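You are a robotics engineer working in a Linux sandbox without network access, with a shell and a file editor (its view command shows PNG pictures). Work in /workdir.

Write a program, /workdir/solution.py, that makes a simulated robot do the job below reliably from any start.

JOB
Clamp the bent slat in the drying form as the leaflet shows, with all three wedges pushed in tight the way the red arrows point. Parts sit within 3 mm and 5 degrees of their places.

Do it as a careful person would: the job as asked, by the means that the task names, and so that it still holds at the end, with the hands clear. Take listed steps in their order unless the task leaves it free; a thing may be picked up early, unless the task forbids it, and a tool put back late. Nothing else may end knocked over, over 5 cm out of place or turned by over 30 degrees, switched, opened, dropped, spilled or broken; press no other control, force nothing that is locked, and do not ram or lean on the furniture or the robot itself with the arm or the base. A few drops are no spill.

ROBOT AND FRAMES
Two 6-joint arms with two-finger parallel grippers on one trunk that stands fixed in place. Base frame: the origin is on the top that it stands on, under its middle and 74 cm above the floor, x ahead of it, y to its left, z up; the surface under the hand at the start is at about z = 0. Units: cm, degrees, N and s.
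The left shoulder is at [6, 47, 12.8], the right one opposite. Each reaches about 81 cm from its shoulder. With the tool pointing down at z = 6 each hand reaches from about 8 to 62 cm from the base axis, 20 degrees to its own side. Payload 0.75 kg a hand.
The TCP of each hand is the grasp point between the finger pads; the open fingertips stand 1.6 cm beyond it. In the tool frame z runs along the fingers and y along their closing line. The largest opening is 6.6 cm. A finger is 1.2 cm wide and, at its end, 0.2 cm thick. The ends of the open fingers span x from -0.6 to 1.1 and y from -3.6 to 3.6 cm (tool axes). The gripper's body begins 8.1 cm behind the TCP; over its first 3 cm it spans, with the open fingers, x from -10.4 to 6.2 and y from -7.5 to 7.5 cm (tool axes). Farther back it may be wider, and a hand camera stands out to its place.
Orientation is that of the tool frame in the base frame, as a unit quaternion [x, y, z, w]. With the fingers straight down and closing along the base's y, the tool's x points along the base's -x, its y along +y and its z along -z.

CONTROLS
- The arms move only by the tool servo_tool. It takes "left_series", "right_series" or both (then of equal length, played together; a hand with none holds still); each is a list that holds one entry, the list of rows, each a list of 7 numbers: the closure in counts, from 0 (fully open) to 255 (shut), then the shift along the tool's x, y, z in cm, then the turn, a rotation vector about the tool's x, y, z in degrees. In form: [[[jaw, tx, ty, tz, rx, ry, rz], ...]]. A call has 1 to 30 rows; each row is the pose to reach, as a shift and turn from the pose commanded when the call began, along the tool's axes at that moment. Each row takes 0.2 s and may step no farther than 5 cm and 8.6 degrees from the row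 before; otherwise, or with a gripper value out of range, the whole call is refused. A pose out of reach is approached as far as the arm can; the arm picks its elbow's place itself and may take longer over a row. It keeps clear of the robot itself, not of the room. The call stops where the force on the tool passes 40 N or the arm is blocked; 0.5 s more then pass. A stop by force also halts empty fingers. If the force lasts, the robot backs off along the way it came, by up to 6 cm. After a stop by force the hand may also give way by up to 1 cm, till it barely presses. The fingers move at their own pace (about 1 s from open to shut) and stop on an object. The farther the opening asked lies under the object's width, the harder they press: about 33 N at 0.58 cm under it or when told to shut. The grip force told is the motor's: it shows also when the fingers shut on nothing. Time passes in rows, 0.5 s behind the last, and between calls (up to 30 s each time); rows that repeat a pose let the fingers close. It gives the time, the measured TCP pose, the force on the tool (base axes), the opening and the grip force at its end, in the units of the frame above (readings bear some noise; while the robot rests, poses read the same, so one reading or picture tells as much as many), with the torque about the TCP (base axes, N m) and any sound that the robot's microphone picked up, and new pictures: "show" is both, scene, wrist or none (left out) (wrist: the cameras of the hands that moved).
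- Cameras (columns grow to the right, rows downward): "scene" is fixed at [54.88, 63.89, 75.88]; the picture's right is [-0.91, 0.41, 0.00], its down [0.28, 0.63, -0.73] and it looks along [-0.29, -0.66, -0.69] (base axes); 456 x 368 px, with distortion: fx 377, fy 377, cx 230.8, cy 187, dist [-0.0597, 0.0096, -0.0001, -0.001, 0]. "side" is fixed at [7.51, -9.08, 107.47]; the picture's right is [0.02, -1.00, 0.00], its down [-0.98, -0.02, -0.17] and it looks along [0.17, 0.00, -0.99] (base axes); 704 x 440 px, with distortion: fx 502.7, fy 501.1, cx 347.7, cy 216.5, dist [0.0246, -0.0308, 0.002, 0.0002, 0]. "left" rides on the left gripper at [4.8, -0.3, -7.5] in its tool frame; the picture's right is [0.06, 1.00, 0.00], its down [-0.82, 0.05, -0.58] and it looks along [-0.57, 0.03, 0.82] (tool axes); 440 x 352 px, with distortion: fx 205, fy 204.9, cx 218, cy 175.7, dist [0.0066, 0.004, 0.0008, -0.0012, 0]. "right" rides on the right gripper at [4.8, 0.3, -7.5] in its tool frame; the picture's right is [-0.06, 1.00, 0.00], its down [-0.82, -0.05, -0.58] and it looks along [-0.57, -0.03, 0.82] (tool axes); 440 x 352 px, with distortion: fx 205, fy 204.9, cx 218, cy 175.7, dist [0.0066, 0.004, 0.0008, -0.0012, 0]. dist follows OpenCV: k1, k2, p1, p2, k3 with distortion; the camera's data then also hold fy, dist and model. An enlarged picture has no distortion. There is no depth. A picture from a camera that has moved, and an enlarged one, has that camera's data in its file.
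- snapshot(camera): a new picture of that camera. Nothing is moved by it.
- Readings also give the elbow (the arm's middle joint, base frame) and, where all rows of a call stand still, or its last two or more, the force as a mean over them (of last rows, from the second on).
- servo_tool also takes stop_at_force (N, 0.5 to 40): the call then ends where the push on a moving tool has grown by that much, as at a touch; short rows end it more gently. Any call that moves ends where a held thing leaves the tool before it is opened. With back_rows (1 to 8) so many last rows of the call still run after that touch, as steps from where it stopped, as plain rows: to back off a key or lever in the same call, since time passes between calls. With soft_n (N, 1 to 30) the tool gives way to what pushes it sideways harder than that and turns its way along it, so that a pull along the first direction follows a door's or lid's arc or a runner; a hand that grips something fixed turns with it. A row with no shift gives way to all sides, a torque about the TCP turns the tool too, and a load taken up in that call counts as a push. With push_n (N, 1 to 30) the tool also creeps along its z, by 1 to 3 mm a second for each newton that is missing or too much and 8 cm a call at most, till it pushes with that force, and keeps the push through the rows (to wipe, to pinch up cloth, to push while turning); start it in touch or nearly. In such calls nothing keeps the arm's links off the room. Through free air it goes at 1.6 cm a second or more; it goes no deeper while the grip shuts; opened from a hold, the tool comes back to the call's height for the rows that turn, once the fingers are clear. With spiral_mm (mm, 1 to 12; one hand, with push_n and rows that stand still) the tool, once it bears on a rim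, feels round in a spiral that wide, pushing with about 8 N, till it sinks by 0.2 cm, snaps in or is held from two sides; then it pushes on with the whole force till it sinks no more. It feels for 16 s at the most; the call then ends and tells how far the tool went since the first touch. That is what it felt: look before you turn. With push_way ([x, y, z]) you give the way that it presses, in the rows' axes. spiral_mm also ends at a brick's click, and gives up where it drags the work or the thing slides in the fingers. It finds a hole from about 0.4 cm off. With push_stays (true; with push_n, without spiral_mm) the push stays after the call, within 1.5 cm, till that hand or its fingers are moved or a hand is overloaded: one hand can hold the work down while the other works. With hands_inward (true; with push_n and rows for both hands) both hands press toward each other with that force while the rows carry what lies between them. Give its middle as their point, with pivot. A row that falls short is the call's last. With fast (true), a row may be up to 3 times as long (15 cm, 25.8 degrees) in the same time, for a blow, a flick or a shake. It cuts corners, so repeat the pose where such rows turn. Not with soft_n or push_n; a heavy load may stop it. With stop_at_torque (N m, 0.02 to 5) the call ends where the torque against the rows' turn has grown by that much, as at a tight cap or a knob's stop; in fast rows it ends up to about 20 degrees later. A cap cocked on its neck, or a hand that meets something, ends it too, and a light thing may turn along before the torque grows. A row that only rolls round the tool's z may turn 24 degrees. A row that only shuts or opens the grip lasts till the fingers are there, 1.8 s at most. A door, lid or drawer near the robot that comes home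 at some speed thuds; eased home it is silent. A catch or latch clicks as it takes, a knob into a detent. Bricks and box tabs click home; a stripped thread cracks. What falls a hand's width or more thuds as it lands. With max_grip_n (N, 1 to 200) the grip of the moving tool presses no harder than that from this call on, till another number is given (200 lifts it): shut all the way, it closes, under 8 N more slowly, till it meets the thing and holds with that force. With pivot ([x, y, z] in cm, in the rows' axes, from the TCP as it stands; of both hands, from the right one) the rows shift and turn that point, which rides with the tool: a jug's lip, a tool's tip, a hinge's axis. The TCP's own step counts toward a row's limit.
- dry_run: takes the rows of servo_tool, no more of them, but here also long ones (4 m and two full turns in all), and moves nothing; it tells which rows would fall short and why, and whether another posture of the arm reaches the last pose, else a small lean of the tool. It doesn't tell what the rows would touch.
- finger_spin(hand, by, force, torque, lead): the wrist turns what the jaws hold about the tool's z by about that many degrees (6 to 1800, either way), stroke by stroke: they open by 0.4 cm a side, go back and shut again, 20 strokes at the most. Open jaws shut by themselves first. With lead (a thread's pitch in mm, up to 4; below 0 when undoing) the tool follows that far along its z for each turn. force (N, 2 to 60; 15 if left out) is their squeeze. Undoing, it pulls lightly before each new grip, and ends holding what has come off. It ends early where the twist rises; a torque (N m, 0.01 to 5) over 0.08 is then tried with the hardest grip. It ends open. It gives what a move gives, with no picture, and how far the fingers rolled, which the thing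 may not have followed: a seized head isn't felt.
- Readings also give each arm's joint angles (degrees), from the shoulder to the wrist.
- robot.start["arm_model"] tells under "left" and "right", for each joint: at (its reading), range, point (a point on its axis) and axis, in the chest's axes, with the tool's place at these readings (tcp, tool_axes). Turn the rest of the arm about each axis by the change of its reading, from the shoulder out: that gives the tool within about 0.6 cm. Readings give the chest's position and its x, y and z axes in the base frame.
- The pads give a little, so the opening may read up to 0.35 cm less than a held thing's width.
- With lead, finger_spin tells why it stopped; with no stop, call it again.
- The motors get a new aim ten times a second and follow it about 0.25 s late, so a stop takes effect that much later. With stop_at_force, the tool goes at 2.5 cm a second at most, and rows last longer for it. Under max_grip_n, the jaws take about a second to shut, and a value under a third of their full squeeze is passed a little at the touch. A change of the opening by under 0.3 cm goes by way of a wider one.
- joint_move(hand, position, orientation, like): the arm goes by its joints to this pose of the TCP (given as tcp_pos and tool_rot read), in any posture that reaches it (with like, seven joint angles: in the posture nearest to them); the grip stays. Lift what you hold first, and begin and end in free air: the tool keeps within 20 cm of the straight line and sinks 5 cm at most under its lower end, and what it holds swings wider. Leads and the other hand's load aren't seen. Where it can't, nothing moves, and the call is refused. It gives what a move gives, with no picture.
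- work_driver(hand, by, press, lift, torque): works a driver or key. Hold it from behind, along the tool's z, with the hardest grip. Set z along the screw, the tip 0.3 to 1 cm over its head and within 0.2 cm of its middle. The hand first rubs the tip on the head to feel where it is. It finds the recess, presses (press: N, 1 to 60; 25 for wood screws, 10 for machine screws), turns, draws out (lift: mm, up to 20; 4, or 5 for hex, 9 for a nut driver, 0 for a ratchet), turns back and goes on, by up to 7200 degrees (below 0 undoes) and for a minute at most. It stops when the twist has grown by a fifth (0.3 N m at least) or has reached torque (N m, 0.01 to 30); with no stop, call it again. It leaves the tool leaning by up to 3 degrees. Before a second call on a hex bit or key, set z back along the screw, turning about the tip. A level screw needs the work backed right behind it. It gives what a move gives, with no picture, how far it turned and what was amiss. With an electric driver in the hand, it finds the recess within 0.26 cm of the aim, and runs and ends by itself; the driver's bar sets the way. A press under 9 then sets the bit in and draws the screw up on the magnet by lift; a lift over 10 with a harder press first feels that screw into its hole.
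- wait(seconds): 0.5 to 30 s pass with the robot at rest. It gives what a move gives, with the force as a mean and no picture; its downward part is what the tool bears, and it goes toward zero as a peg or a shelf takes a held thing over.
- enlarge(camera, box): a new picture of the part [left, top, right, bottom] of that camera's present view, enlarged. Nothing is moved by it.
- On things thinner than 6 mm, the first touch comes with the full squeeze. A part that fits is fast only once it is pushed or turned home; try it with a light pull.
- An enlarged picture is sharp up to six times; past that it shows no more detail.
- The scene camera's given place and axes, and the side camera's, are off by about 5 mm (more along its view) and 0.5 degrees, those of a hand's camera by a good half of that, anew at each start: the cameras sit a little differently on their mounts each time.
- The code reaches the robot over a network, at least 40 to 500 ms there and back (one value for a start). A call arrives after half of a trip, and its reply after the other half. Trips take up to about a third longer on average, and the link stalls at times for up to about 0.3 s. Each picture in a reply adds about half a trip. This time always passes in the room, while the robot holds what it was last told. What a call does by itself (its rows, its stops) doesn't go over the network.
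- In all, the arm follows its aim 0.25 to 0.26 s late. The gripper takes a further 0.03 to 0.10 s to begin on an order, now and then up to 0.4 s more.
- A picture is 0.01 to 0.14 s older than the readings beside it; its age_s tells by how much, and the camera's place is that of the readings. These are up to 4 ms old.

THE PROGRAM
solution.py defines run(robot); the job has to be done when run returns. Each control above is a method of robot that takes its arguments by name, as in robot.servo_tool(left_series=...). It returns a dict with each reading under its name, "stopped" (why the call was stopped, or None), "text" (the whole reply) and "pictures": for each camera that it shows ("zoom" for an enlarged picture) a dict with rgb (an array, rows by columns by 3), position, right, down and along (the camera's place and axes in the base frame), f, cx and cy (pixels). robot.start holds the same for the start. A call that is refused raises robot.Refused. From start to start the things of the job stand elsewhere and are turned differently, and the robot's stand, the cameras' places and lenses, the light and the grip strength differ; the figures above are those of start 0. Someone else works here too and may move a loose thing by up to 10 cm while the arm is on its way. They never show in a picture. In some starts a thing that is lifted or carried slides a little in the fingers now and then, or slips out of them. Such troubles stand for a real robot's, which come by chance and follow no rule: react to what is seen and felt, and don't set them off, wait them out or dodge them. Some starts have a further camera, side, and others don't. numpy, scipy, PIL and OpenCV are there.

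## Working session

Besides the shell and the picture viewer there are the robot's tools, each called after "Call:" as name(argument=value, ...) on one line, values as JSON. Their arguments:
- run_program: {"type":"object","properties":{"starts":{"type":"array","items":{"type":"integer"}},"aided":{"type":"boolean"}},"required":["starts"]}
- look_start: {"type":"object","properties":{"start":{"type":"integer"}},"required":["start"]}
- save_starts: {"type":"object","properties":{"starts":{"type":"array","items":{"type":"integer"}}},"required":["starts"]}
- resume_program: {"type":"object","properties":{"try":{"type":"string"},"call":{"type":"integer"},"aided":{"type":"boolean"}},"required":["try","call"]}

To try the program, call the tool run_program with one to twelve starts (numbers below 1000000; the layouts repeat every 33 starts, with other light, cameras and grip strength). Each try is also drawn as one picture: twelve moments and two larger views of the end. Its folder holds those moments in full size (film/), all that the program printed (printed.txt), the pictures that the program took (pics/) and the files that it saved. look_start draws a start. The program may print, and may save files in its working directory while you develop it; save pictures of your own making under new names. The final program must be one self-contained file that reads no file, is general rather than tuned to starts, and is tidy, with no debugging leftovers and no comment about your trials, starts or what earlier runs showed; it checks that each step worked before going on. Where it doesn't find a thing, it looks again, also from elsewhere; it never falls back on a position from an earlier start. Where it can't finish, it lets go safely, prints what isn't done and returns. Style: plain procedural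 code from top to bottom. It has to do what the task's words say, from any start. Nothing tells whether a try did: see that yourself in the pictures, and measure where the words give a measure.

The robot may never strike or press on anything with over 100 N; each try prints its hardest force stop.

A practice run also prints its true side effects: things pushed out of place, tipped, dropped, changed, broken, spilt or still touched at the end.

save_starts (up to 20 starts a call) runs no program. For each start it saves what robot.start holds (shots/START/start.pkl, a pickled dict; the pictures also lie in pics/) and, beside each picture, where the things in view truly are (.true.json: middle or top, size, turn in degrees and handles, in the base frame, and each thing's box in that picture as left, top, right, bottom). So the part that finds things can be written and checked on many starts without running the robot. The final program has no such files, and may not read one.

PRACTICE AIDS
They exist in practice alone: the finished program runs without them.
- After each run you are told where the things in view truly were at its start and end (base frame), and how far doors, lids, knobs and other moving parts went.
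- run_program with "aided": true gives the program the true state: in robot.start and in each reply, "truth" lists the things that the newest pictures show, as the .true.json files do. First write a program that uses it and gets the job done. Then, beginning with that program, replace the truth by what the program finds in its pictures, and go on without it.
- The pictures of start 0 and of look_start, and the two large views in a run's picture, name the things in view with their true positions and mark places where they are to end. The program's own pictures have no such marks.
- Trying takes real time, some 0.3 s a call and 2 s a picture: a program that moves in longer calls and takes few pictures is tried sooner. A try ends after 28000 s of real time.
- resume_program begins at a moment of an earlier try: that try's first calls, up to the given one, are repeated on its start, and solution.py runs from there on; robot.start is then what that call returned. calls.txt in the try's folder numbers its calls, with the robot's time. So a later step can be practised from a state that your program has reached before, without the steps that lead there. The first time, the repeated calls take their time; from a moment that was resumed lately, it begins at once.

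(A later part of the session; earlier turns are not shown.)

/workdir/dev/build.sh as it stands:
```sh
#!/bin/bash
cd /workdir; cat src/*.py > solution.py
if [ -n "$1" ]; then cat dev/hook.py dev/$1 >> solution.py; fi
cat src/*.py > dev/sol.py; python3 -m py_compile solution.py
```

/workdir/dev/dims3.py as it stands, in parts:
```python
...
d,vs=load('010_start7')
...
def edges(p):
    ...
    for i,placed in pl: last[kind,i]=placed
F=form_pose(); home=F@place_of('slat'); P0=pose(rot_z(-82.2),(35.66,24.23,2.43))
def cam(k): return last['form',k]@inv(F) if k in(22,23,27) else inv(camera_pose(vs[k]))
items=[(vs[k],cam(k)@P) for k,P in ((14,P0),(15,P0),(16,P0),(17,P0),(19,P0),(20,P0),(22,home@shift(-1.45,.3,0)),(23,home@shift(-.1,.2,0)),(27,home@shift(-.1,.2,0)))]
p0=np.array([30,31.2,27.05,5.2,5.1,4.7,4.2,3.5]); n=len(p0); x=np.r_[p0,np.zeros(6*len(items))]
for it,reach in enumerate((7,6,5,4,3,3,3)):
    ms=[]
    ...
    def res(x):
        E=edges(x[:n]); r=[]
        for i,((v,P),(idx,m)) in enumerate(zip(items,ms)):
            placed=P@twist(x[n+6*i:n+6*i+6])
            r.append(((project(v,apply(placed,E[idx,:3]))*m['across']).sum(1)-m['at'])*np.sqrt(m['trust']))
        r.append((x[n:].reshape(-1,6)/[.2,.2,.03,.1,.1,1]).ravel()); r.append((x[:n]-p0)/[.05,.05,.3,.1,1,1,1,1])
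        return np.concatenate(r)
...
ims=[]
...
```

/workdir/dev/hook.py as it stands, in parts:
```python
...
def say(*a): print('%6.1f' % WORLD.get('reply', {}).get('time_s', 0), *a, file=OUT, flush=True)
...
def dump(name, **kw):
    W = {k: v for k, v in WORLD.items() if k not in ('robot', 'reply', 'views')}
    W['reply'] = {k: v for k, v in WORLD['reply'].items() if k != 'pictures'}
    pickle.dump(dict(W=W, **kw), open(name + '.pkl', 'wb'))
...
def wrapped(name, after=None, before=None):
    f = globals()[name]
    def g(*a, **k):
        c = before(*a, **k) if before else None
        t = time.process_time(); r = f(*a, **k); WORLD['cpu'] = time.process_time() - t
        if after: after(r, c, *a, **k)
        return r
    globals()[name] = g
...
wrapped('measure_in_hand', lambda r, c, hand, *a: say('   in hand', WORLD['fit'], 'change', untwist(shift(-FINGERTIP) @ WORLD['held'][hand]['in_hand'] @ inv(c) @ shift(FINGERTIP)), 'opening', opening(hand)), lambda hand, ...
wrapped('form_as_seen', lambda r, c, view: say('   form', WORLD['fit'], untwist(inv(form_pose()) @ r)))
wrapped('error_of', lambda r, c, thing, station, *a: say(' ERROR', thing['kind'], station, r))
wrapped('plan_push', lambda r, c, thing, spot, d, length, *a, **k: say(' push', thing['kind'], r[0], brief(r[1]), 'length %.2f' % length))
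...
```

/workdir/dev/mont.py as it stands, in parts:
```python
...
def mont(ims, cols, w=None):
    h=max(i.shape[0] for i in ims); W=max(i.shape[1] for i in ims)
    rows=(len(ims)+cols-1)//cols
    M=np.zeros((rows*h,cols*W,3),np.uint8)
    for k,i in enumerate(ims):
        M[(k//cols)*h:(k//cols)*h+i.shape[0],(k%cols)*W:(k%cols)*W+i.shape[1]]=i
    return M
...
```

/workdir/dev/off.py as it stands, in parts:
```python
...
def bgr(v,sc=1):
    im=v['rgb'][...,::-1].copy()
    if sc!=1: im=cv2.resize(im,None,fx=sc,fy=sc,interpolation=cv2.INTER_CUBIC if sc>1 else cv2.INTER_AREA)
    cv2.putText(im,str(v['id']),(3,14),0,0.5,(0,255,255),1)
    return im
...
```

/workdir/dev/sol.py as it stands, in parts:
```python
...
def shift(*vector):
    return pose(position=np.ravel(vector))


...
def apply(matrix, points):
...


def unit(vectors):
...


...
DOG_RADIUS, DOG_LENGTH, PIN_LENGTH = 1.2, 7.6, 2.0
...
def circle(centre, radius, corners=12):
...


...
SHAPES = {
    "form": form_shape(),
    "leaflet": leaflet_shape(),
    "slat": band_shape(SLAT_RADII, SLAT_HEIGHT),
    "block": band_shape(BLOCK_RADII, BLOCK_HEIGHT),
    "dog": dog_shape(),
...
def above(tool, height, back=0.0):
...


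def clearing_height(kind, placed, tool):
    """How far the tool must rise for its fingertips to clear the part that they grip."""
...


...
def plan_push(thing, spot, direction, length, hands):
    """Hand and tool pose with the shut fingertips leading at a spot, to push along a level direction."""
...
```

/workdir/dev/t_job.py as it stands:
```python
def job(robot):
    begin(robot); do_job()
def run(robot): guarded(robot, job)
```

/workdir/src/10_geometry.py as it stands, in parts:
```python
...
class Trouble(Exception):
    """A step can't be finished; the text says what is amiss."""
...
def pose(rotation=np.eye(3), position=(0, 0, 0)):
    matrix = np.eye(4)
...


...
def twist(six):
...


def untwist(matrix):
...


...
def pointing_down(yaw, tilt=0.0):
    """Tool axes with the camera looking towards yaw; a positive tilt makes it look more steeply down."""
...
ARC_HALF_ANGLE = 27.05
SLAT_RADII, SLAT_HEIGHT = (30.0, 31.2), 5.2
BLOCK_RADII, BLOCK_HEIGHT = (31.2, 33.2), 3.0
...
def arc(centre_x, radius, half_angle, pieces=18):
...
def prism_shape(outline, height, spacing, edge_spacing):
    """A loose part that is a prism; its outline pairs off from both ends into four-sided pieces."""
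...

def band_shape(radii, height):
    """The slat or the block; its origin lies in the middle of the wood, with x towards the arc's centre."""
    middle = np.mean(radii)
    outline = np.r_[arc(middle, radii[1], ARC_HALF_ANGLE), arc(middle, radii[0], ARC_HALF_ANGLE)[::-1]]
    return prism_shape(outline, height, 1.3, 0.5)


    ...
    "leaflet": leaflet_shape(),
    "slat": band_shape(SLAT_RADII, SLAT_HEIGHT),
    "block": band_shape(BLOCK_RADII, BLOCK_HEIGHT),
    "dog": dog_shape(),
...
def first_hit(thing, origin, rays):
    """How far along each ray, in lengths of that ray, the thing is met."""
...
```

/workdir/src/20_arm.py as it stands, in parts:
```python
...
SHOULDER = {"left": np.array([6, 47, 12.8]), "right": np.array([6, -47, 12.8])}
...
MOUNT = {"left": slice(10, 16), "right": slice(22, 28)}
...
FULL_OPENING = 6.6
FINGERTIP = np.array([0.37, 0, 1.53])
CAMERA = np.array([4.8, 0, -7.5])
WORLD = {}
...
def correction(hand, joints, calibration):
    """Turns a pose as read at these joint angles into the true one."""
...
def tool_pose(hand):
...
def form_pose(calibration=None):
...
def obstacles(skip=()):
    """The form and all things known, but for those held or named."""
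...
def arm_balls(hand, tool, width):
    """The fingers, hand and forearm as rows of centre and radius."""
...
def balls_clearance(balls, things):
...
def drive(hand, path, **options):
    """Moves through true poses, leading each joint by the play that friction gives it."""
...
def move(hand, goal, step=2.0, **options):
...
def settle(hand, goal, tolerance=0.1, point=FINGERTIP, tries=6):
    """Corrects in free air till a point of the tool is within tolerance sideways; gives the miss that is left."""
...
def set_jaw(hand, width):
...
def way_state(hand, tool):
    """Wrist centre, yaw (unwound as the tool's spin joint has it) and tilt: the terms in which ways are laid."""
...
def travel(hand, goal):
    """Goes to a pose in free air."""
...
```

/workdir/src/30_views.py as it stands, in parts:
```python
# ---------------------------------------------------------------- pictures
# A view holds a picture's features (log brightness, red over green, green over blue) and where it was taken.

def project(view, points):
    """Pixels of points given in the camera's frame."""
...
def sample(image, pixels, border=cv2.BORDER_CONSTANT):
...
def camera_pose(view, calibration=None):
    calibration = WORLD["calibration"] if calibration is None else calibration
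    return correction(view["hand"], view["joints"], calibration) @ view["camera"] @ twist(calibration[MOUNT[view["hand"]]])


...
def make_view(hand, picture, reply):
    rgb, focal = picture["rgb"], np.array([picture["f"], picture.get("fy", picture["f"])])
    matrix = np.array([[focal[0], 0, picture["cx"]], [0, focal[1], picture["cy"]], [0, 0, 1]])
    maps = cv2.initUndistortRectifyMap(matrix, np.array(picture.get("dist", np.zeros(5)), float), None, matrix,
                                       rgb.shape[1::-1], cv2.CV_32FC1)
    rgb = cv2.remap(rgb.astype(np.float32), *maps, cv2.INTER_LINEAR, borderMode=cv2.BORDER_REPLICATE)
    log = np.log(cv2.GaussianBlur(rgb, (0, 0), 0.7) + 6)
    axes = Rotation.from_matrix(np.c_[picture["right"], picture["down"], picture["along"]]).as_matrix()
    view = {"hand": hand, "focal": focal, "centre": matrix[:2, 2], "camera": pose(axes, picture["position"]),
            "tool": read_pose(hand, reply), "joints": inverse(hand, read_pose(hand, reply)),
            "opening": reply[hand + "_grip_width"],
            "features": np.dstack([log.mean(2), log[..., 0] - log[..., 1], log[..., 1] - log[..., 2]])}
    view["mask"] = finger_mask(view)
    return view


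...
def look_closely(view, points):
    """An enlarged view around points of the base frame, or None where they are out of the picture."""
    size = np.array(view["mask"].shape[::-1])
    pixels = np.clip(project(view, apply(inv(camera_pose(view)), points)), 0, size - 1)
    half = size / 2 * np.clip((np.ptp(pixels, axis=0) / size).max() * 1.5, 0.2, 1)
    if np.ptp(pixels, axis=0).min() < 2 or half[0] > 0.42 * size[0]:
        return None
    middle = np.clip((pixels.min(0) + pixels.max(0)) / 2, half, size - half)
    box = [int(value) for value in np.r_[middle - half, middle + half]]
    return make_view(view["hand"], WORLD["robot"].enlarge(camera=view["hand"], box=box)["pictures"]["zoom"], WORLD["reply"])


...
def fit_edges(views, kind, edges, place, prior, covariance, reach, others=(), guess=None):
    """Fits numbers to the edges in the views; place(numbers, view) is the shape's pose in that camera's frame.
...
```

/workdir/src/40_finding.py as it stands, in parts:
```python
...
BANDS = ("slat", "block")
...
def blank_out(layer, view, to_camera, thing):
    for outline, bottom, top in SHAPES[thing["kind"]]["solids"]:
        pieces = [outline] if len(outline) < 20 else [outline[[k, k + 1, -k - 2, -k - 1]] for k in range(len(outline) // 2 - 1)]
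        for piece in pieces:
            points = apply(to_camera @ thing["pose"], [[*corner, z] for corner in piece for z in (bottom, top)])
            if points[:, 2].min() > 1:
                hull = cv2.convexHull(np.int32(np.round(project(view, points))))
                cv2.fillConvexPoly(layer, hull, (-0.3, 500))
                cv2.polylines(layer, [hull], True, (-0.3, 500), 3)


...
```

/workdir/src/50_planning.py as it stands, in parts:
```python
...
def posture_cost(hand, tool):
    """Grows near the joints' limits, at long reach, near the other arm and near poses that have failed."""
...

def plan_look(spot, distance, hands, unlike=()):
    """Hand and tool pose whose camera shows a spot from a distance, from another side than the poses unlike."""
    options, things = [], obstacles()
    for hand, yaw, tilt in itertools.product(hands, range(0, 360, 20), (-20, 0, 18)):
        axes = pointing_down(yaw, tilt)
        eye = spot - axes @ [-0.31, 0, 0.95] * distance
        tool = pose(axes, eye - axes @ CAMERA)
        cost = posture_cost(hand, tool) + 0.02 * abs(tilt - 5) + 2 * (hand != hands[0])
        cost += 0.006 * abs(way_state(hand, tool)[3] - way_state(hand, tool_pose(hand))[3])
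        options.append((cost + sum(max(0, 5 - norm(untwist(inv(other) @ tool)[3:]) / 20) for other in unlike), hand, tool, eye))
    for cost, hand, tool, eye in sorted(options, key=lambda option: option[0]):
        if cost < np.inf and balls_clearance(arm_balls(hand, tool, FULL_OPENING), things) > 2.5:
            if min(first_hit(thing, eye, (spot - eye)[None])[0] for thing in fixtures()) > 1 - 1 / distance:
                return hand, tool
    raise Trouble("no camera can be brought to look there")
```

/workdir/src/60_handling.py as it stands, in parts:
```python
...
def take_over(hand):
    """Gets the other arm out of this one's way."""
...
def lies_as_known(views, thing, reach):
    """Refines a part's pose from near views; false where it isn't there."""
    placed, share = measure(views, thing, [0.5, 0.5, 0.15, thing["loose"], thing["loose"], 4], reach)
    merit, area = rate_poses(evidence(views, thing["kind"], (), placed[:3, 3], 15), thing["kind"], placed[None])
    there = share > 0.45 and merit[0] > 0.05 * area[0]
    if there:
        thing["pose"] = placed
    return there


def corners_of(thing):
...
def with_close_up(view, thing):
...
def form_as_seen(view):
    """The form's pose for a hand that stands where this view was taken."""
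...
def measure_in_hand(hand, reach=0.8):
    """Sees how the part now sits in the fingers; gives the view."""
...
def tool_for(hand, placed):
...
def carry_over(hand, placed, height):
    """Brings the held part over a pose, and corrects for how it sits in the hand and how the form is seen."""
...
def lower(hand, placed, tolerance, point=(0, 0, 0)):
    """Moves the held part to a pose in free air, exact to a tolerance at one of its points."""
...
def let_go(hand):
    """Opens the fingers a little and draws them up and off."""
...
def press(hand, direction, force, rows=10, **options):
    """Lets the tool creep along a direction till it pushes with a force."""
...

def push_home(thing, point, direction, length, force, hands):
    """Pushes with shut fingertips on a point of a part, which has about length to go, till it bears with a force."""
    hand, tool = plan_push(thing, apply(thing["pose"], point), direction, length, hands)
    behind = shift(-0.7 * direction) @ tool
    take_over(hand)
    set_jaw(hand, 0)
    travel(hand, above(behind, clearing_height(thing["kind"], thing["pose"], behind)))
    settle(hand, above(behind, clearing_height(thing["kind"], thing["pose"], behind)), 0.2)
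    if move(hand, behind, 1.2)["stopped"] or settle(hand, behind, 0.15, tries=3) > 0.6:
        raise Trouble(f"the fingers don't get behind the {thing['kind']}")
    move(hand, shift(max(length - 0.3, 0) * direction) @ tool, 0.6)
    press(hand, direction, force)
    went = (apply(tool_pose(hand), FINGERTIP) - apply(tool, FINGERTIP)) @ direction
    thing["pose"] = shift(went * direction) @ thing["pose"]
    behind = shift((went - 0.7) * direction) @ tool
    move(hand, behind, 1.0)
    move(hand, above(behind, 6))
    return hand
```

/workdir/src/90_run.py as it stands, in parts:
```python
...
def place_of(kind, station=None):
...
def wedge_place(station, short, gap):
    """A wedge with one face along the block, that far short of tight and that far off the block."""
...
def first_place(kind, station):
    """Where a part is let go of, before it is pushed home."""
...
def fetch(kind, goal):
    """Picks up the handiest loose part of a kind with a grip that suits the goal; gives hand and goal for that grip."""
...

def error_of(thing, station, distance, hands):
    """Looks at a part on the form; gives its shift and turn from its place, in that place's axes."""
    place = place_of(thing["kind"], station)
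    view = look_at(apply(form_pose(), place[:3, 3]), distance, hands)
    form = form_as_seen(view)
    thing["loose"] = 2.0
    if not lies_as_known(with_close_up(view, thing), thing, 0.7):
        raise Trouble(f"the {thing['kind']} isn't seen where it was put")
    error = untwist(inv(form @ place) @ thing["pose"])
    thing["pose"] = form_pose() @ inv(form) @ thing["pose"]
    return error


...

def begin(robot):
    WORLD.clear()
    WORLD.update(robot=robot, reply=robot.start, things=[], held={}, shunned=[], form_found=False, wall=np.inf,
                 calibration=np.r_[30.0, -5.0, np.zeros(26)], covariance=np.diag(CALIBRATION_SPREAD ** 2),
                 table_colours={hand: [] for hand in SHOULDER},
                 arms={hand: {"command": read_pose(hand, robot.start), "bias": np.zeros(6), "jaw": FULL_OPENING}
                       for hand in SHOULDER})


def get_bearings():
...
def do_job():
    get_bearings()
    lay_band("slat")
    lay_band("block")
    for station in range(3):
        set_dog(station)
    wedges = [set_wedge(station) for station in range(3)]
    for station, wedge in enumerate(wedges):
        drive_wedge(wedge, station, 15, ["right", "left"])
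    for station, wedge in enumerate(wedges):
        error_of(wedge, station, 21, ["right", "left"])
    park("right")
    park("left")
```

View /workdir/v/a.png

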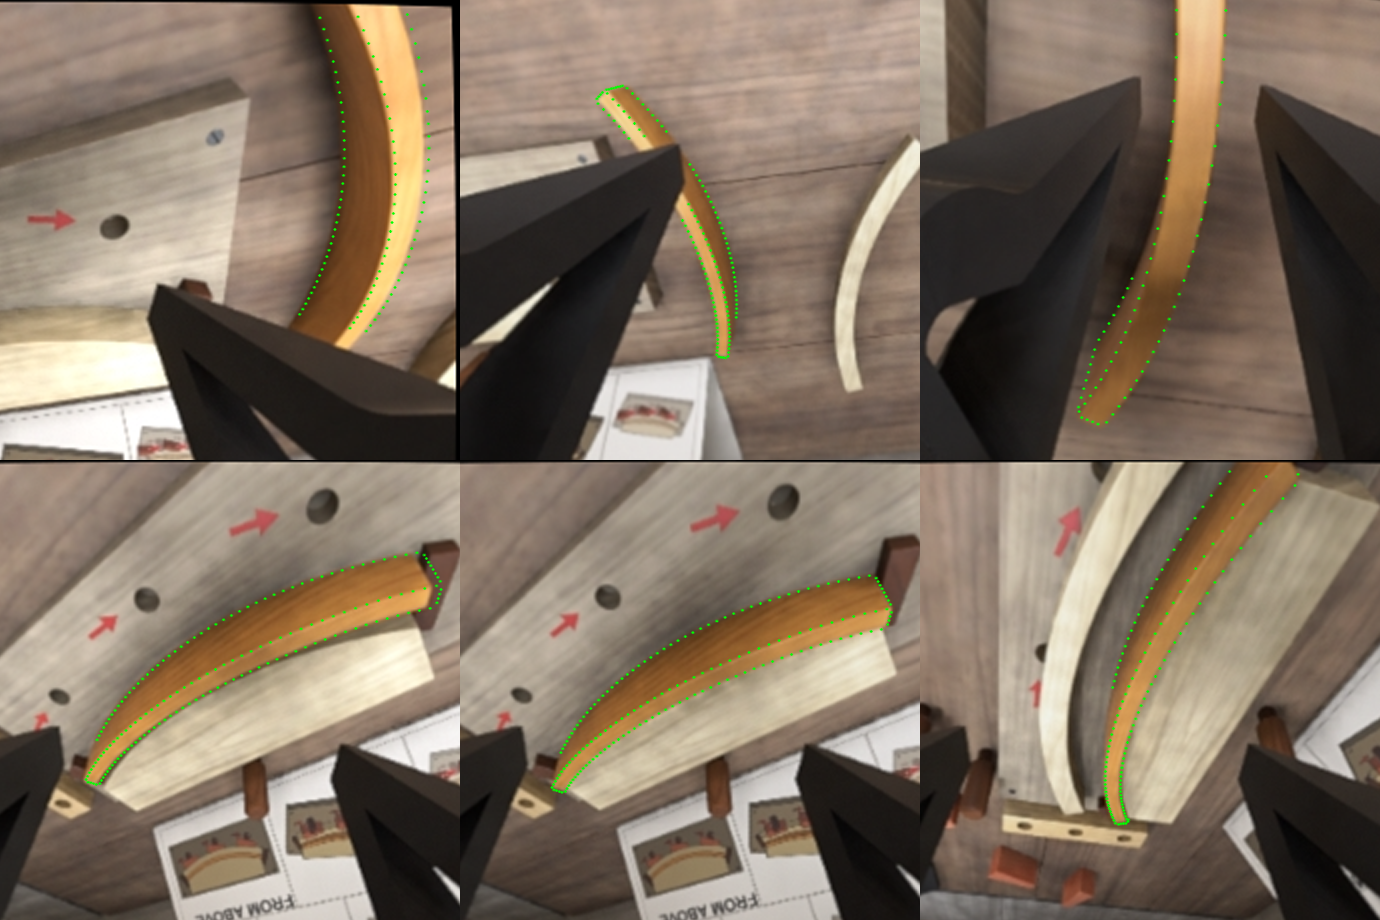

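```bash
cd /workdir && sed -i 's/home@shift(-1.45,.3,0)/home@shift(-1.4,0,0)/; s/home@shift(-.1,.2,0)/home@shift(0,0,0)/g; s/P0=pose(rot_z(-82.2),(35.66,24.23,2.43))/P0=pose(rot_z(-82.35),(35.66,24.23,2.43))@shift(-.05,-.1,0)/; s/(14,P0),/(14,P0@shift(.15,0,0)),/; s/(7,6,5,4,3,3,3)/(5,4,3,3,3,2,2)/; s/\[.05,.05,.3,.1,1,1,1,1\]/[.02,.02,.03,.1,1,1,1,1]/; s/5.2,5.1,4.7,4.2,3.5/5.2,5.1,4.8,4.3,3.7/' dev/dims3.py && time python3 dev/dims3.py
```

```text
[29.985, 31.217, 27.091, 4.889, 4.796, 4.566, 4.151, 3.684]
[[-0.31 -0.03  0.06  0.02 -0.01 -0.03]
 [-0.08 -0.06  0.01 -0.01  0.01 -0.16]
 [ 0.22  0.02  0.    0.01 -0.03 -0.1 ]
 [ 0.18  0.15 -0.01  0.02 -0.02 -0.15]
 [-0.03  0.09  0.    0.01 -0.01 -0.04]
 [ 0.02  0.03  0.01  0.01 -0.02 -0.04]
 [ 0.27  0.81  0.02 -0.11  0.    0.46]
 [ 0.03  0.19 -0.01  0.11 -0.05 -0.38]
 [-0.01  0.   -0.01  0.02 -0.   -0.13]]
real	0m29.900s
user	0m25.357s
sys	0m0.651s
```

View /workdir/v/a.png

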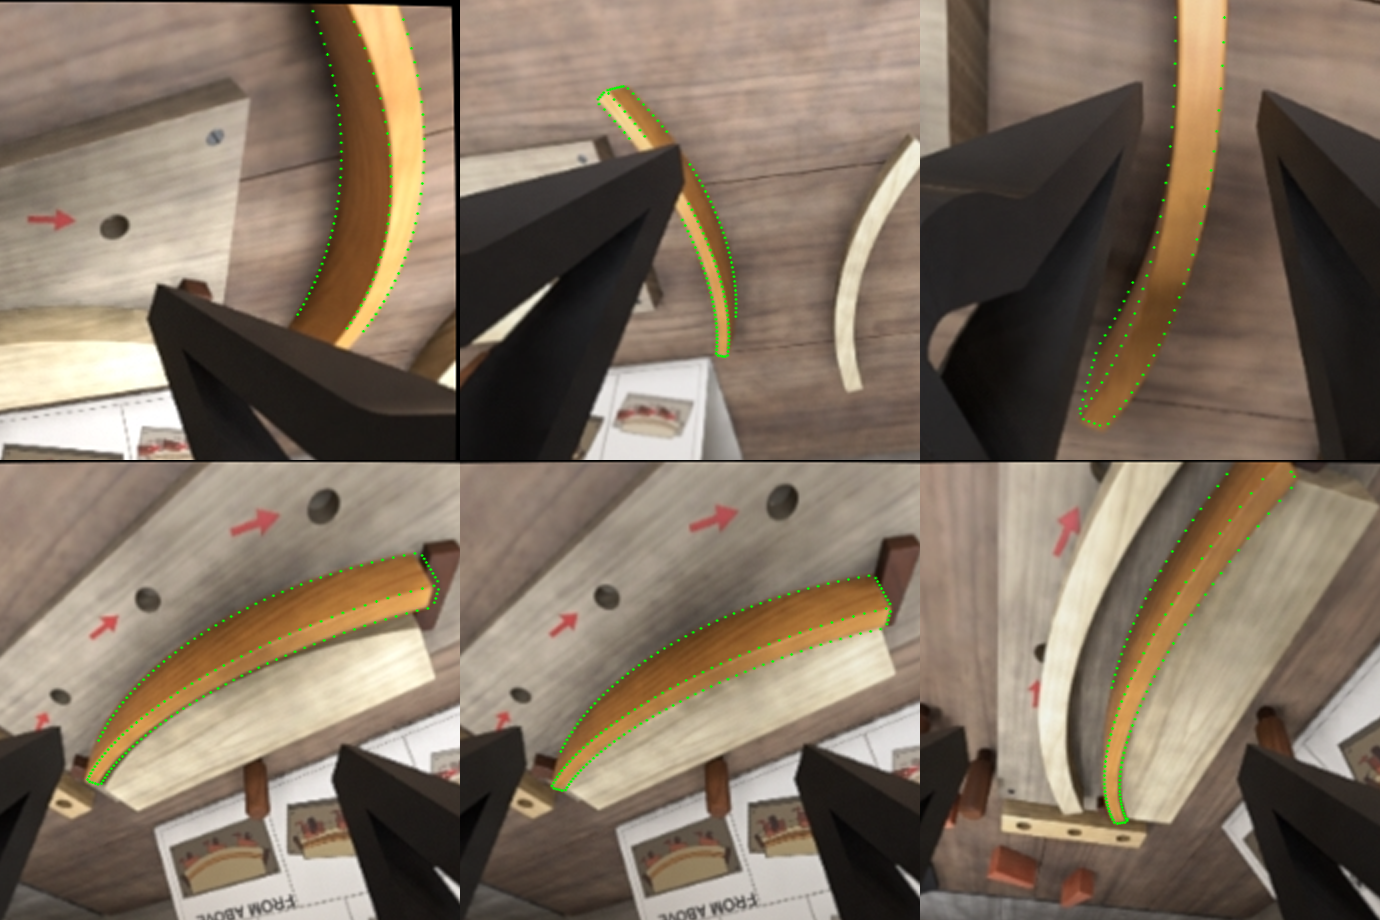

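```bash
cd /workdir && cat > /tmp/x.py <<'E'
exec(open('dev/dims3.py').read().split('items=')[0])
p=np.array([30,31.2,27.05,5.1,5.0,4.7,4.25,3.7]); ims=[]
for k,P in((22,home@shift(-1.47,0,0)),(22,home@shift(-1.2,0.3,0)),(23,home),(27,home)):
    v=vs[k]; im=bgr(v,3.5); placed=cam(k)@P; E=edges(p)
    eye=inv(placed)[:3,3]; tw=unit(eye-E[:,:3]); f,s=(tw*E[:,6:9]).sum(1),(tw*E[:,9:12]).sum(1); E=E[np.maximum(f,s)>0.1]
    px=project(v,apply(placed,E[:,:3]))
    for u in px: cv2.circle(im,tuple(np.int32((u+.5)*56-8)),14,(0,255,0),-1,cv2.LINE_AA,4)
    ims.append(im[0:660,500:1290])
cv2.imwrite('v/a.png',mont(ims,2))
E
python3 /tmp/x.py
```

```text
(no output)
```

View /workdir/v/a.png

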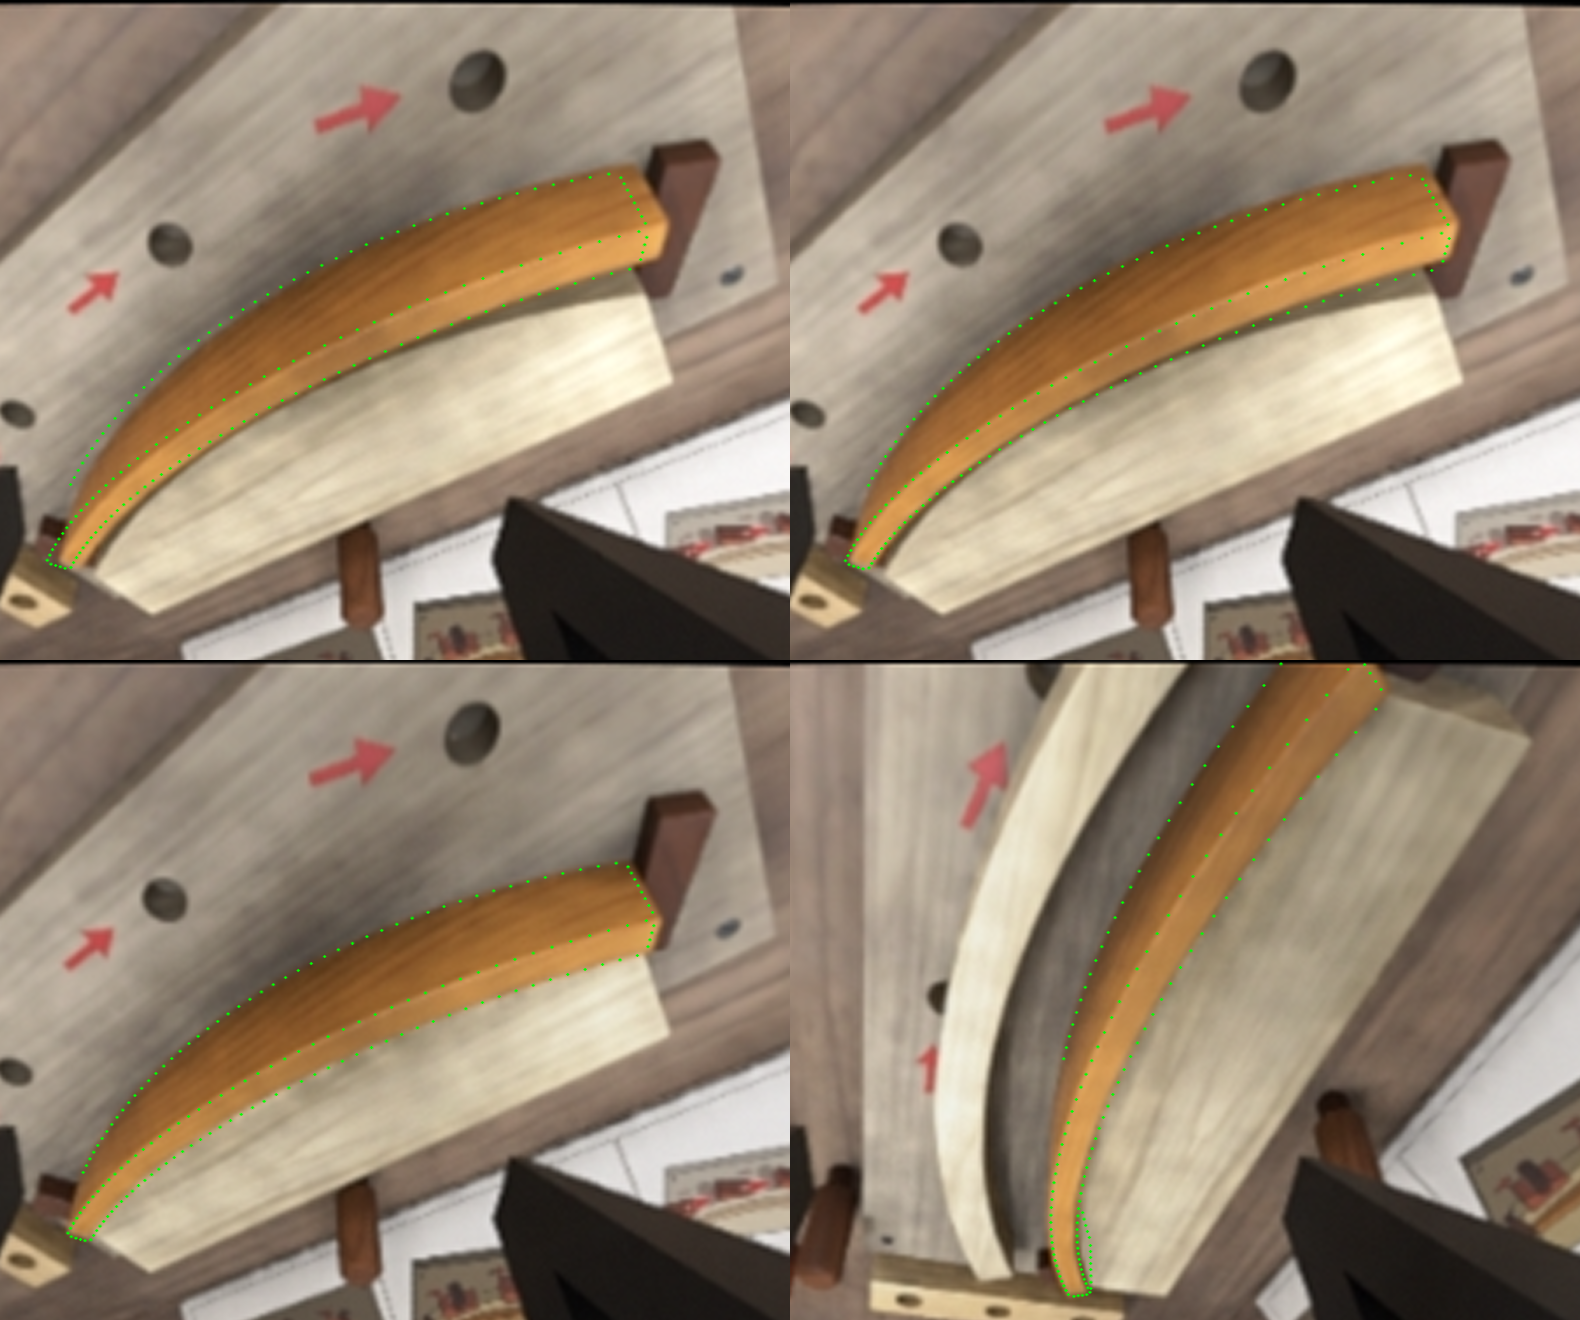

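```bash
cd /workdir
python3 - <<'E'
import re
def sub(path, old, new, count=1):
    s=open(path).read(); assert old in s, (path, old); open(path,'w').write(s.replace(old,new,count))
g='src/10_geometry.py'
sub(g,'SLAT_RADII, SLAT_HEIGHT = (30.0, 31.2), 5.2','SLAT_RADII, SLAT_HEIGHT, SLAT_CROWN = (30.0, 31.2), 4.9, 1.22')
sub(g,'''def band_shape(radii, height):
    """The slat or the block; its origin lies in the middle of the wood, with x towards the arc's centre."""
    middle = np.mean(radii)
    outline = np.r_[arc(middle, radii[1], ARC_HALF_ANGLE), arc(middle, radii[0], ARC_HALF_ANGLE)[::-1]]
    return prism_shape(outline, height, 1.3, 0.5)
''','''def band_outline(radii, share):
    inner, outer = (arc(np.mean(radii), radius, share * ARC_HALF_ANGLE, round(18 * share)) for radius in radii)
    return np.r_[outer, inner[::-1]]


def band_shape(radii, height, crown):
    """The slat or the block, whose top falls by crown to its ends; x runs from its middle to the arc's centre."""
    shape = prism_shape(band_outline(radii, 1), height, 1.3, 0.5)
    fall, edges = crown / (np.mean(radii) * np.sin(np.radians(ARC_HALF_ANGLE))) ** 2, shape["edges"]
    edges[:, 5] -= (edges[:, 2] / height + 0.5) * 2 * fall * edges[:, 1] * edges[:, 4]
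    for rows in (edges, shape["skin"]):
        rows[:, 2] -= (rows[:, 2] / height + 0.5) * fall * rows[:, 1] ** 2
    shape["solids"] = [(band_outline(radii, share), -height / 2, height / 2 - crown * share ** 2)
                       for share in ((1, 0.7, 0.35) if crown else (1,))]
    return shape
''')
sub(g,'band_shape(SLAT_RADII, SLAT_HEIGHT)','band_shape(SLAT_RADII, SLAT_HEIGHT, SLAT_CROWN)')
sub(g,'band_shape(BLOCK_RADII, BLOCK_HEIGHT)','band_shape(BLOCK_RADII, BLOCK_HEIGHT, 0)')
f='src/40_finding.py'
sub(f,'''        pieces = [outline] if len(outline) < 20 else [outline[[k, k + 1, -k - 2, -k - 1]] for k in range(len(outline) // 2 - 1)]
        for piece in pieces:
''','''        pieces = [outline[[k, k + 1, -k - 2, -k - 1]] for k in range(len(outline) // 2 - 1)]
        for piece in pieces if thing["kind"] in BANDS else [outline]:
''')
v='src/30_views.py'
sub(v,'''    return correction(view["hand"], view["joints"], calibration) @ view["camera"] @ twist(calibration[MOUNT[view["hand"]]])
''','''    camera = view["camera"] @ twist(calibration[MOUNT[view["hand"]]])
    return inv(view["drift"]) @ correction(view["hand"], view["joints"], calibration) @ camera
''')
sub(v,'''            "opening": reply[hand + "_grip_width"],
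''','''            "opening": reply[hand + "_grip_width"], "drift": np.eye(4),
''')
sub(v,'''    return make_view(view["hand"], WORLD["robot"].enlarge(camera=view["hand"], box=box)["pictures"]["zoom"], WORLD["reply"])
''','''    picture = WORLD["robot"].enlarge(camera=view["hand"], box=box)["pictures"]["zoom"]
    return {**make_view(view["hand"], picture, WORLD["reply"]), "drift": view["drift"]}
''')
sub(v,'''# A view holds a picture's features (log brightness, red over green, green over blue) and where it was taken.
''','''# A view holds a picture's features (log brightness, red over green, green over blue) and where it was taken.
# Its drift is how far the arm, by its readings, takes the form to be from where the calibration has it.
''')
p='src/50_planning.py'
s=open(p).read(); i=s.index('def plan_look(')
s=s[:i]+'''def plan_look(points, distance, hands, unlike=(), skip=()):
    """Hand and tool pose whose camera shows points from a distance, from another side than the poses unlike."""
    options, things, spot = [], obstacles(), (points.min(0) + points.max(0)) / 2
    for hand, yaw, tilt in itertools.product(hands, range(0, 360, 20), (-20, 0, 18)):
        axes, view = pointing_down(yaw, tilt), WORLD["first_views"][hand]
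        eye = spot - axes @ [-0.31, 0, 0.95] * distance
        tool = pose(axes, eye - axes @ CAMERA)
        cost = posture_cost(hand, tool) + 0.02 * abs(tilt - 8) + 2 * (hand != hands[0])
        if cost < np.inf:
            pixels = project(view, apply(inv(view["camera"]) @ view["tool"] @ inv(tool), points))
            cost += 10 * np.mean(sample(255 - view["mask"], pixels) < 255)
            cost += 0.004 * abs(way_state(hand, tool)[3] - way_state(hand, tool_pose(hand))[3])
            cost += sum(max(0, 5 - norm(untwist(inv(other) @ tool)[3:]) / 20) for other in unlike)
            options.append((cost, hand, tool, eye))
    best = (np.inf, None, None)
    for cost, hand, tool, eye in sorted(options, key=lambda option: option[0]):
        if cost < best[0] and balls_clearance(arm_balls(hand, tool, FULL_OPENING), things) > 2.5:
            hits = np.min([first_hit(thing, eye, points - eye) for thing in obstacles(skip)], axis=0)
            best = min(best, (cost + 6 * np.mean(hits < 1 - 0.6 / distance), hand, tool), key=lambda option: option[0])
    if best[0] == np.inf:
        raise Trouble("no camera can be brought to look there")
    return best[1:]
'''
open(p,'w').write(s)
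E
grep -n "look_at\|form_as_seen\|lies_as_known" src/*.py
```

```text
src/60_handling.py:15:def look_at(spot, distance, hands=None, unlike=()):
src/60_handling.py:40:        views.append(look_at(spot, 36 if thing["kind"] in BANDS else 29, unlike=[view["tool"] for view in views]))
src/60_handling.py:72:                views = views + [look_at(spot, 27)]
src/60_handling.py:83:def lies_as_known(views, thing, reach):
src/60_handling.py:103:def form_as_seen(view):
src/60_handling.py:124:        there = lies_as_known([view], thing, 0.8)
src/60_handling.py:139:    if not lies_as_known(with_close_up(look(hand), thing), thing, 0.4):
src/60_handling.py:190:    seen = form_as_seen(measure_in_hand(hand)) @ inv(form_pose())
src/90_run.py:53:    view = look_at(apply(form_pose(), place[:3, 3]), distance, hands)
src/90_run.py:54:    form = form_as_seen(view)
src/90_run.py:56:    if not lies_as_known(with_close_up(view, thing), thing, 0.7):
src/90_run.py:83:    goal = form_as_seen(measure_in_hand(hand, 0.3)) @ inv(form_pose()) @ goal
```

```bash
cd /workdir && python3 - <<'E'
def sub(path, old, new, count=1):
    s=open(path).read(); assert old in s, (path, old); open(path,'w').write(s.replace(old,new,count))
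h='src/60_handling.py'
sub(h,'''def look_at(spot, distance, hands=None, unlike=()):
    hands = hands or sorted(SHOULDER, key=lambda hand: norm(tool_pose(hand)[:2, 3] - spot[:2]))
    hand, tool = plan_look(spot, distance, hands, unlike)
''','''def nearest_hands(spot):
    return sorted(SHOULDER, key=lambda hand: norm(tool_pose(hand)[:2, 3] - spot[:2]))


def patch_around(spot, radius):
    return np.c_[circle(spot[:2], radius, 8), np.full(8, spot[2])]


def look_at(points, distance, unlike=(), skip=()):
    hand, tool = plan_look(points, distance, nearest_hands(points.mean(0)), unlike, skip)
''')
sub(h,'''        views.append(look_at(spot, 36 if thing["kind"] in BANDS else 29, unlike=[view["tool"] for view in views]))
''','''        views.append(look_at(patch_around(spot, radius / 2), 36 if thing["kind"] in BANDS else 29,
                             [view["tool"] for view in views], [thing]))
''')
sub(h,'look_at(spot, 27)','look_at(patch_around(spot, 5), 27)')
sub(h,'there = share > 0.45 and merit[0] > 0.05 * area[0]','there = share > 0.75 or share > 0.45 and merit[0] > 0.05 * area[0]')
sub(h,'''def form_as_seen(view):
    """The form's pose for a hand that stands where this view was taken."""
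    to_camera, form = inv(camera_pose(view)), form_pose()
    others = [*WORLD["things"]]
    numbers, _, share, found = fit_edges([view], "form", SHAPES["form"]["edges"], lambda trial, _: to_camera @ form @ twist(trial),
                                         np.zeros(6), np.diag(np.square([0.3, 0.3, 0.2, 0.2, 0.2, 0.4])), 0.5, others)
    return form @ twist(numbers) if share > 0.55 and found > 30 else form
''','''def align_on_form(view):
    """Sets a view's drift by the form that it shows, and gives it."""
    to_camera, form = inv(camera_pose(view)), form_pose()
    numbers, _, share, found = fit_edges(
        [view], "form", SHAPES["form"]["edges"], lambda trial, _: to_camera @ form @ twist(trial),
        np.zeros(6), np.diag(np.square([0.3, 0.3, 0.15, 0.2, 0.2, 0.4])), 0.5, WORLD["things"])
    if share > 0.55 and found > 25:
        view["drift"] = form @ twist(numbers) @ inv(form)
    return view["drift"]
''')
sub(h,'''    seen = form_as_seen(measure_in_hand(hand)) @ inv(form_pose())
    move(hand, above(tool_for(hand, seen @ placed), height))
    return seen
''','''    drift = align_on_form(measure_in_hand(hand))
    move(hand, above(tool_for(hand, drift @ placed), height))
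    return drift
''')
s=open(h).read(); i=s.index('def push_home(')
s=s[:i]+'''def push(thing, point, direction, length, force):
    """Pushes with shut fingertips on a point of a part, by a length or till it bears with a force; gives the way made."""
    spot = apply(thing["pose"], point)
    hand, tool = plan_push(thing, spot, direction, length, nearest_hands(spot))
    behind = shift(-0.7 * direction) @ tool
    over = above(behind, clearing_height(thing["kind"], thing["pose"], behind))
    take_over(hand)
    set_jaw(hand, 0)
    travel(hand, over)
    settle(hand, over, 0.2)
    if move(hand, behind, 1.2)["stopped"] or settle(hand, behind, 0.15, tries=3) > 0.6:
        raise Trouble(f"the fingers don't get behind the {thing['kind']}")
    move(hand, shift(-0.3 * direction) @ tool)
    strokes = np.linspace(-0.3, length, int(np.clip(length / 0.12, 6, 29)))[1:]
    stopped = drive(hand, [shift(stroke * direction) @ tool for stroke in strokes], stop_at_force=force)["stopped"]
    went = (apply(tool_pose(hand), FINGERTIP) - apply(tool, FINGERTIP)) @ direction
    thing["pose"] = shift(max(went, 0) * direction) @ thing["pose"]
    behind = shift((went - 0.7) * direction) @ tool
    move(hand, behind, 1.0)
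    move(hand, above(behind, 6))
    return stopped
'''
open(h,'w').write(s)
r='src/90_run.py'
s=open(r).read(); i=s.index('def error_of('); j=s.index('def begin(')
s=s[:i]+'''def misplacement(thing, station):
    """A part's shift and turn from its place, in that place's axes."""
    return untwist(inv(form_pose() @ place_of(thing["kind"], station)) @ thing["pose"])


def inspect(thing, station):
    """Looks at a part on the form and gives its misplacement."""
    view = look_at(corners_of(thing), 25 if thing["kind"] in BANDS else 20, skip=[thing])
    align_on_form(view)
    thing["loose"] = 0.5 if thing["kind"] in BANDS else 2.0
    if not lies_as_known(with_close_up(view, thing), thing, 0.7):
        raise Trouble(f"the {thing['kind']} isn't seen where it was put")
    return misplacement(thing, station)


def lay_band(kind):
    """Stands the slat or the block on the board and pushes it against what is behind it."""
    hand, goal = fetch(kind, form_pose() @ first_place(kind, None))
    thing = WORLD["held"][hand]
    goal = carry_over(hand, goal, 4.5) @ goal
    lower(hand, above(goal, 0.7), 0.1)
    move(hand, above(tool_for(hand, goal), -0.2), 0.6)
    let_go(hand)
    error = inspect(thing, None)
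    point = [-thing["width"] / 2, 0, 1.3 - (SLAT_HEIGHT if kind == "slat" else BLOCK_HEIGHT) / 2]
    way = (apply(form_pose() @ place_of(kind), point) - apply(thing["pose"], point)) * [1, 1, 0]
    push(thing, point, unit(way), norm(way) + 0.35, 12)
    thing["pose"] = form_pose() @ place_of(kind)
    error = inspect(thing, None)
    thing["settled"] = True


def set_dog(station):
    hand, goal = fetch("dog", form_pose() @ first_place("dog", station))
    thing, tip = WORLD["held"][hand], (0, 0, -DOG_LENGTH / 2)
    drift = carry_over(hand, goal, PIN_LENGTH + 3.5)
    lower(hand, above(drift @ goal, PIN_LENGTH + 0.7), 0.15, tip)
    goal = align_on_form(measure_in_hand(hand, 0.3)) @ goal
    lower(hand, above(goal, PIN_LENGTH + 0.4), 0.07, tip)
    move(hand, above(tool_for(hand, goal), PIN_LENGTH - 1.0), 0.4)
    left = (inv(goal) @ tool_pose(hand) @ thing["in_hand"])[2, 3]
    if left > PIN_LENGTH - 0.55:
        press(hand, np.array([0, 0, -1.0]), 8, spiral_mm=5)
    else:
        move(hand, above(tool_for(hand, goal), -0.2), 0.5)
    let_go(hand)
    error = inspect(thing, station)
    thing["settled"] = True


def drive_wedge(thing, station, force):
    error = inspect(thing, station)
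    direction = (form_pose() @ place_of("wedge", station))[:3, 0]
    push(thing, [-3.2, 0, -0.2], direction, max(-error[0], 0) + force / 6, force)


def set_wedge(station):
    hand, goal = fetch("wedge", form_pose() @ first_place("wedge", station))
    thing, tip = WORLD["held"][hand], (3.2, 0, 0)
    turn = inv(form_pose() @ first_place("wedge", station)) @ goal
    entry = form_pose() @ wedge_place(station, 4.6, 0.45) @ turn
    drift = carry_over(hand, entry, 4.5)
    lower(hand, above(drift @ entry, 3.5), 0.1, tip)
    lower(hand, above(drift @ entry, 0.3), 0.12, tip)
    move(hand, above(tool_for(hand, drift @ goal), 0.2), 0.6)
    move(hand, above(tool_for(hand, drift @ goal), -0.1), 0.6)
    let_go(hand)
    drive_wedge(thing, station, 5)
    thing["settled"] = True
    return thing


'''+s[j:]
s=s.replace('''                       for hand in SHOULDER})
''','''                       for hand in SHOULDER})
    WORLD["first_views"] = {hand: make_view(hand, robot.start["pictures"][hand], robot.start) for hand in SHOULDER}
''')
s=s.replace('drive_wedge(wedge, station, 15, ["right", "left"])','drive_wedge(wedge, station, 18)').replace('error_of(wedge, station, 21, ["right", "left"])','inspect(wedge, station)')
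open(r,'w').write(s)
k='dev/hook.py'
sub(k,"wrapped('form_as_seen', lambda r, c, view: say('   form', WORLD['fit'], untwist(inv(form_pose()) @ r)))","wrapped('align_on_form', lambda r, c, view: say('   form', WORLD['fit'], untwist(inv(form_pose()) @ r @ form_pose())))")
sub(k,"wrapped('error_of'","wrapped('inspect'")
sub(k,"if k not in ('robot', 'reply', 'views')","if k not in ('robot', 'reply', 'views', 'first_views')")
E
dev/build.sh t_job.py
```

```text
(no output)
```

Call:
run_program(starts=[7], aided=true)

```text
start 7: the program ran to its end; ended at 469 s after 190 calls; force stops 0; side effects: none; picture: runs/011_start7/film.png
truly, at the start (base frame, cm): bent slat middle [36.0, 22.5, 2.6], turned -173.0 degrees; curved clamping block middle [43.6, 38.8, 1.5], turned -17.0 degrees; bench dog middle [24.5, -15.8, 3.8], turned -104.0 degrees; wedge middle [37.9, -42.3, 2.1], turned 67.0 degrees; bench dog middle [48.6, -4.6, 3.8], turned -50.0 degrees; wedge middle [18.5, -25.0, 2.1], turned -156.0 degrees; bench dog middle [19.1, -11.2, 3.8], turned -174.0 degrees; wedge middle [28.3, -37.3, 2.1], turned 153.0 degrees; dog stand middle [35.0, -25.0, 1.3], turned -90.0 degrees; leaflet middle [62.7, -1.5, 13.3], turned -90.0 degrees
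truly, at the end (base frame, cm): bent slat middle [36.5, -1.3, 5.4], turned -90.0 degrees; curved clamping block middle [35.0, -1.6, 4.3], turned -90.0 degrees; bench dog middle [31.1, 10.0, 4.6], turned 11.0 degrees; wedge middle [37.9, -42.3, 2.1], turned 67.0 degrees; bench dog middle [48.6, -4.6, 3.8], turned -50.0 degrees; wedge middle [18.5, -25.0, 2.1], turned -156.0 degrees; bench dog middle [19.1, -11.2, 3.8], turned -174.0 degrees; wedge middle [28.3, -37.3, 2.1], turned 153.0 degrees; leaflet middle [62.7, -1.5, 13.3], turned -90.0 degrees; dog stand middle [35.0, -25.0, 1.3], turned -90.0 degrees; wide splat middle [31.2, 64.7, 1.0], turned -1.0 degrees; narrow slat middle [22.5, 64.7, 1.0], turned 2.0 degrees; narrow slat middle [39.7, 64.7, 1.0], turned -3.0 degrees; round peg middle [47.0, 64.0, 2.3], turned -90.0 degrees; peg stand middle [47.0, 66.5, 0.9], turned -90.0 degrees; round peg middle [47.0, 69.0, 2.3], turned -90.0 degrees
1730, in g
    t = time.process_time(); r = f(*a, **k); WORLD['cpu'] = time.process_time() - t
                                 ~^^^^^^^^^
  File "solution.py", line 1449, in pick_up
    raise Trouble(f"the fingers don't get round the {kind}")
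<run_path>.Trouble: the fingers don't get round the dog
```

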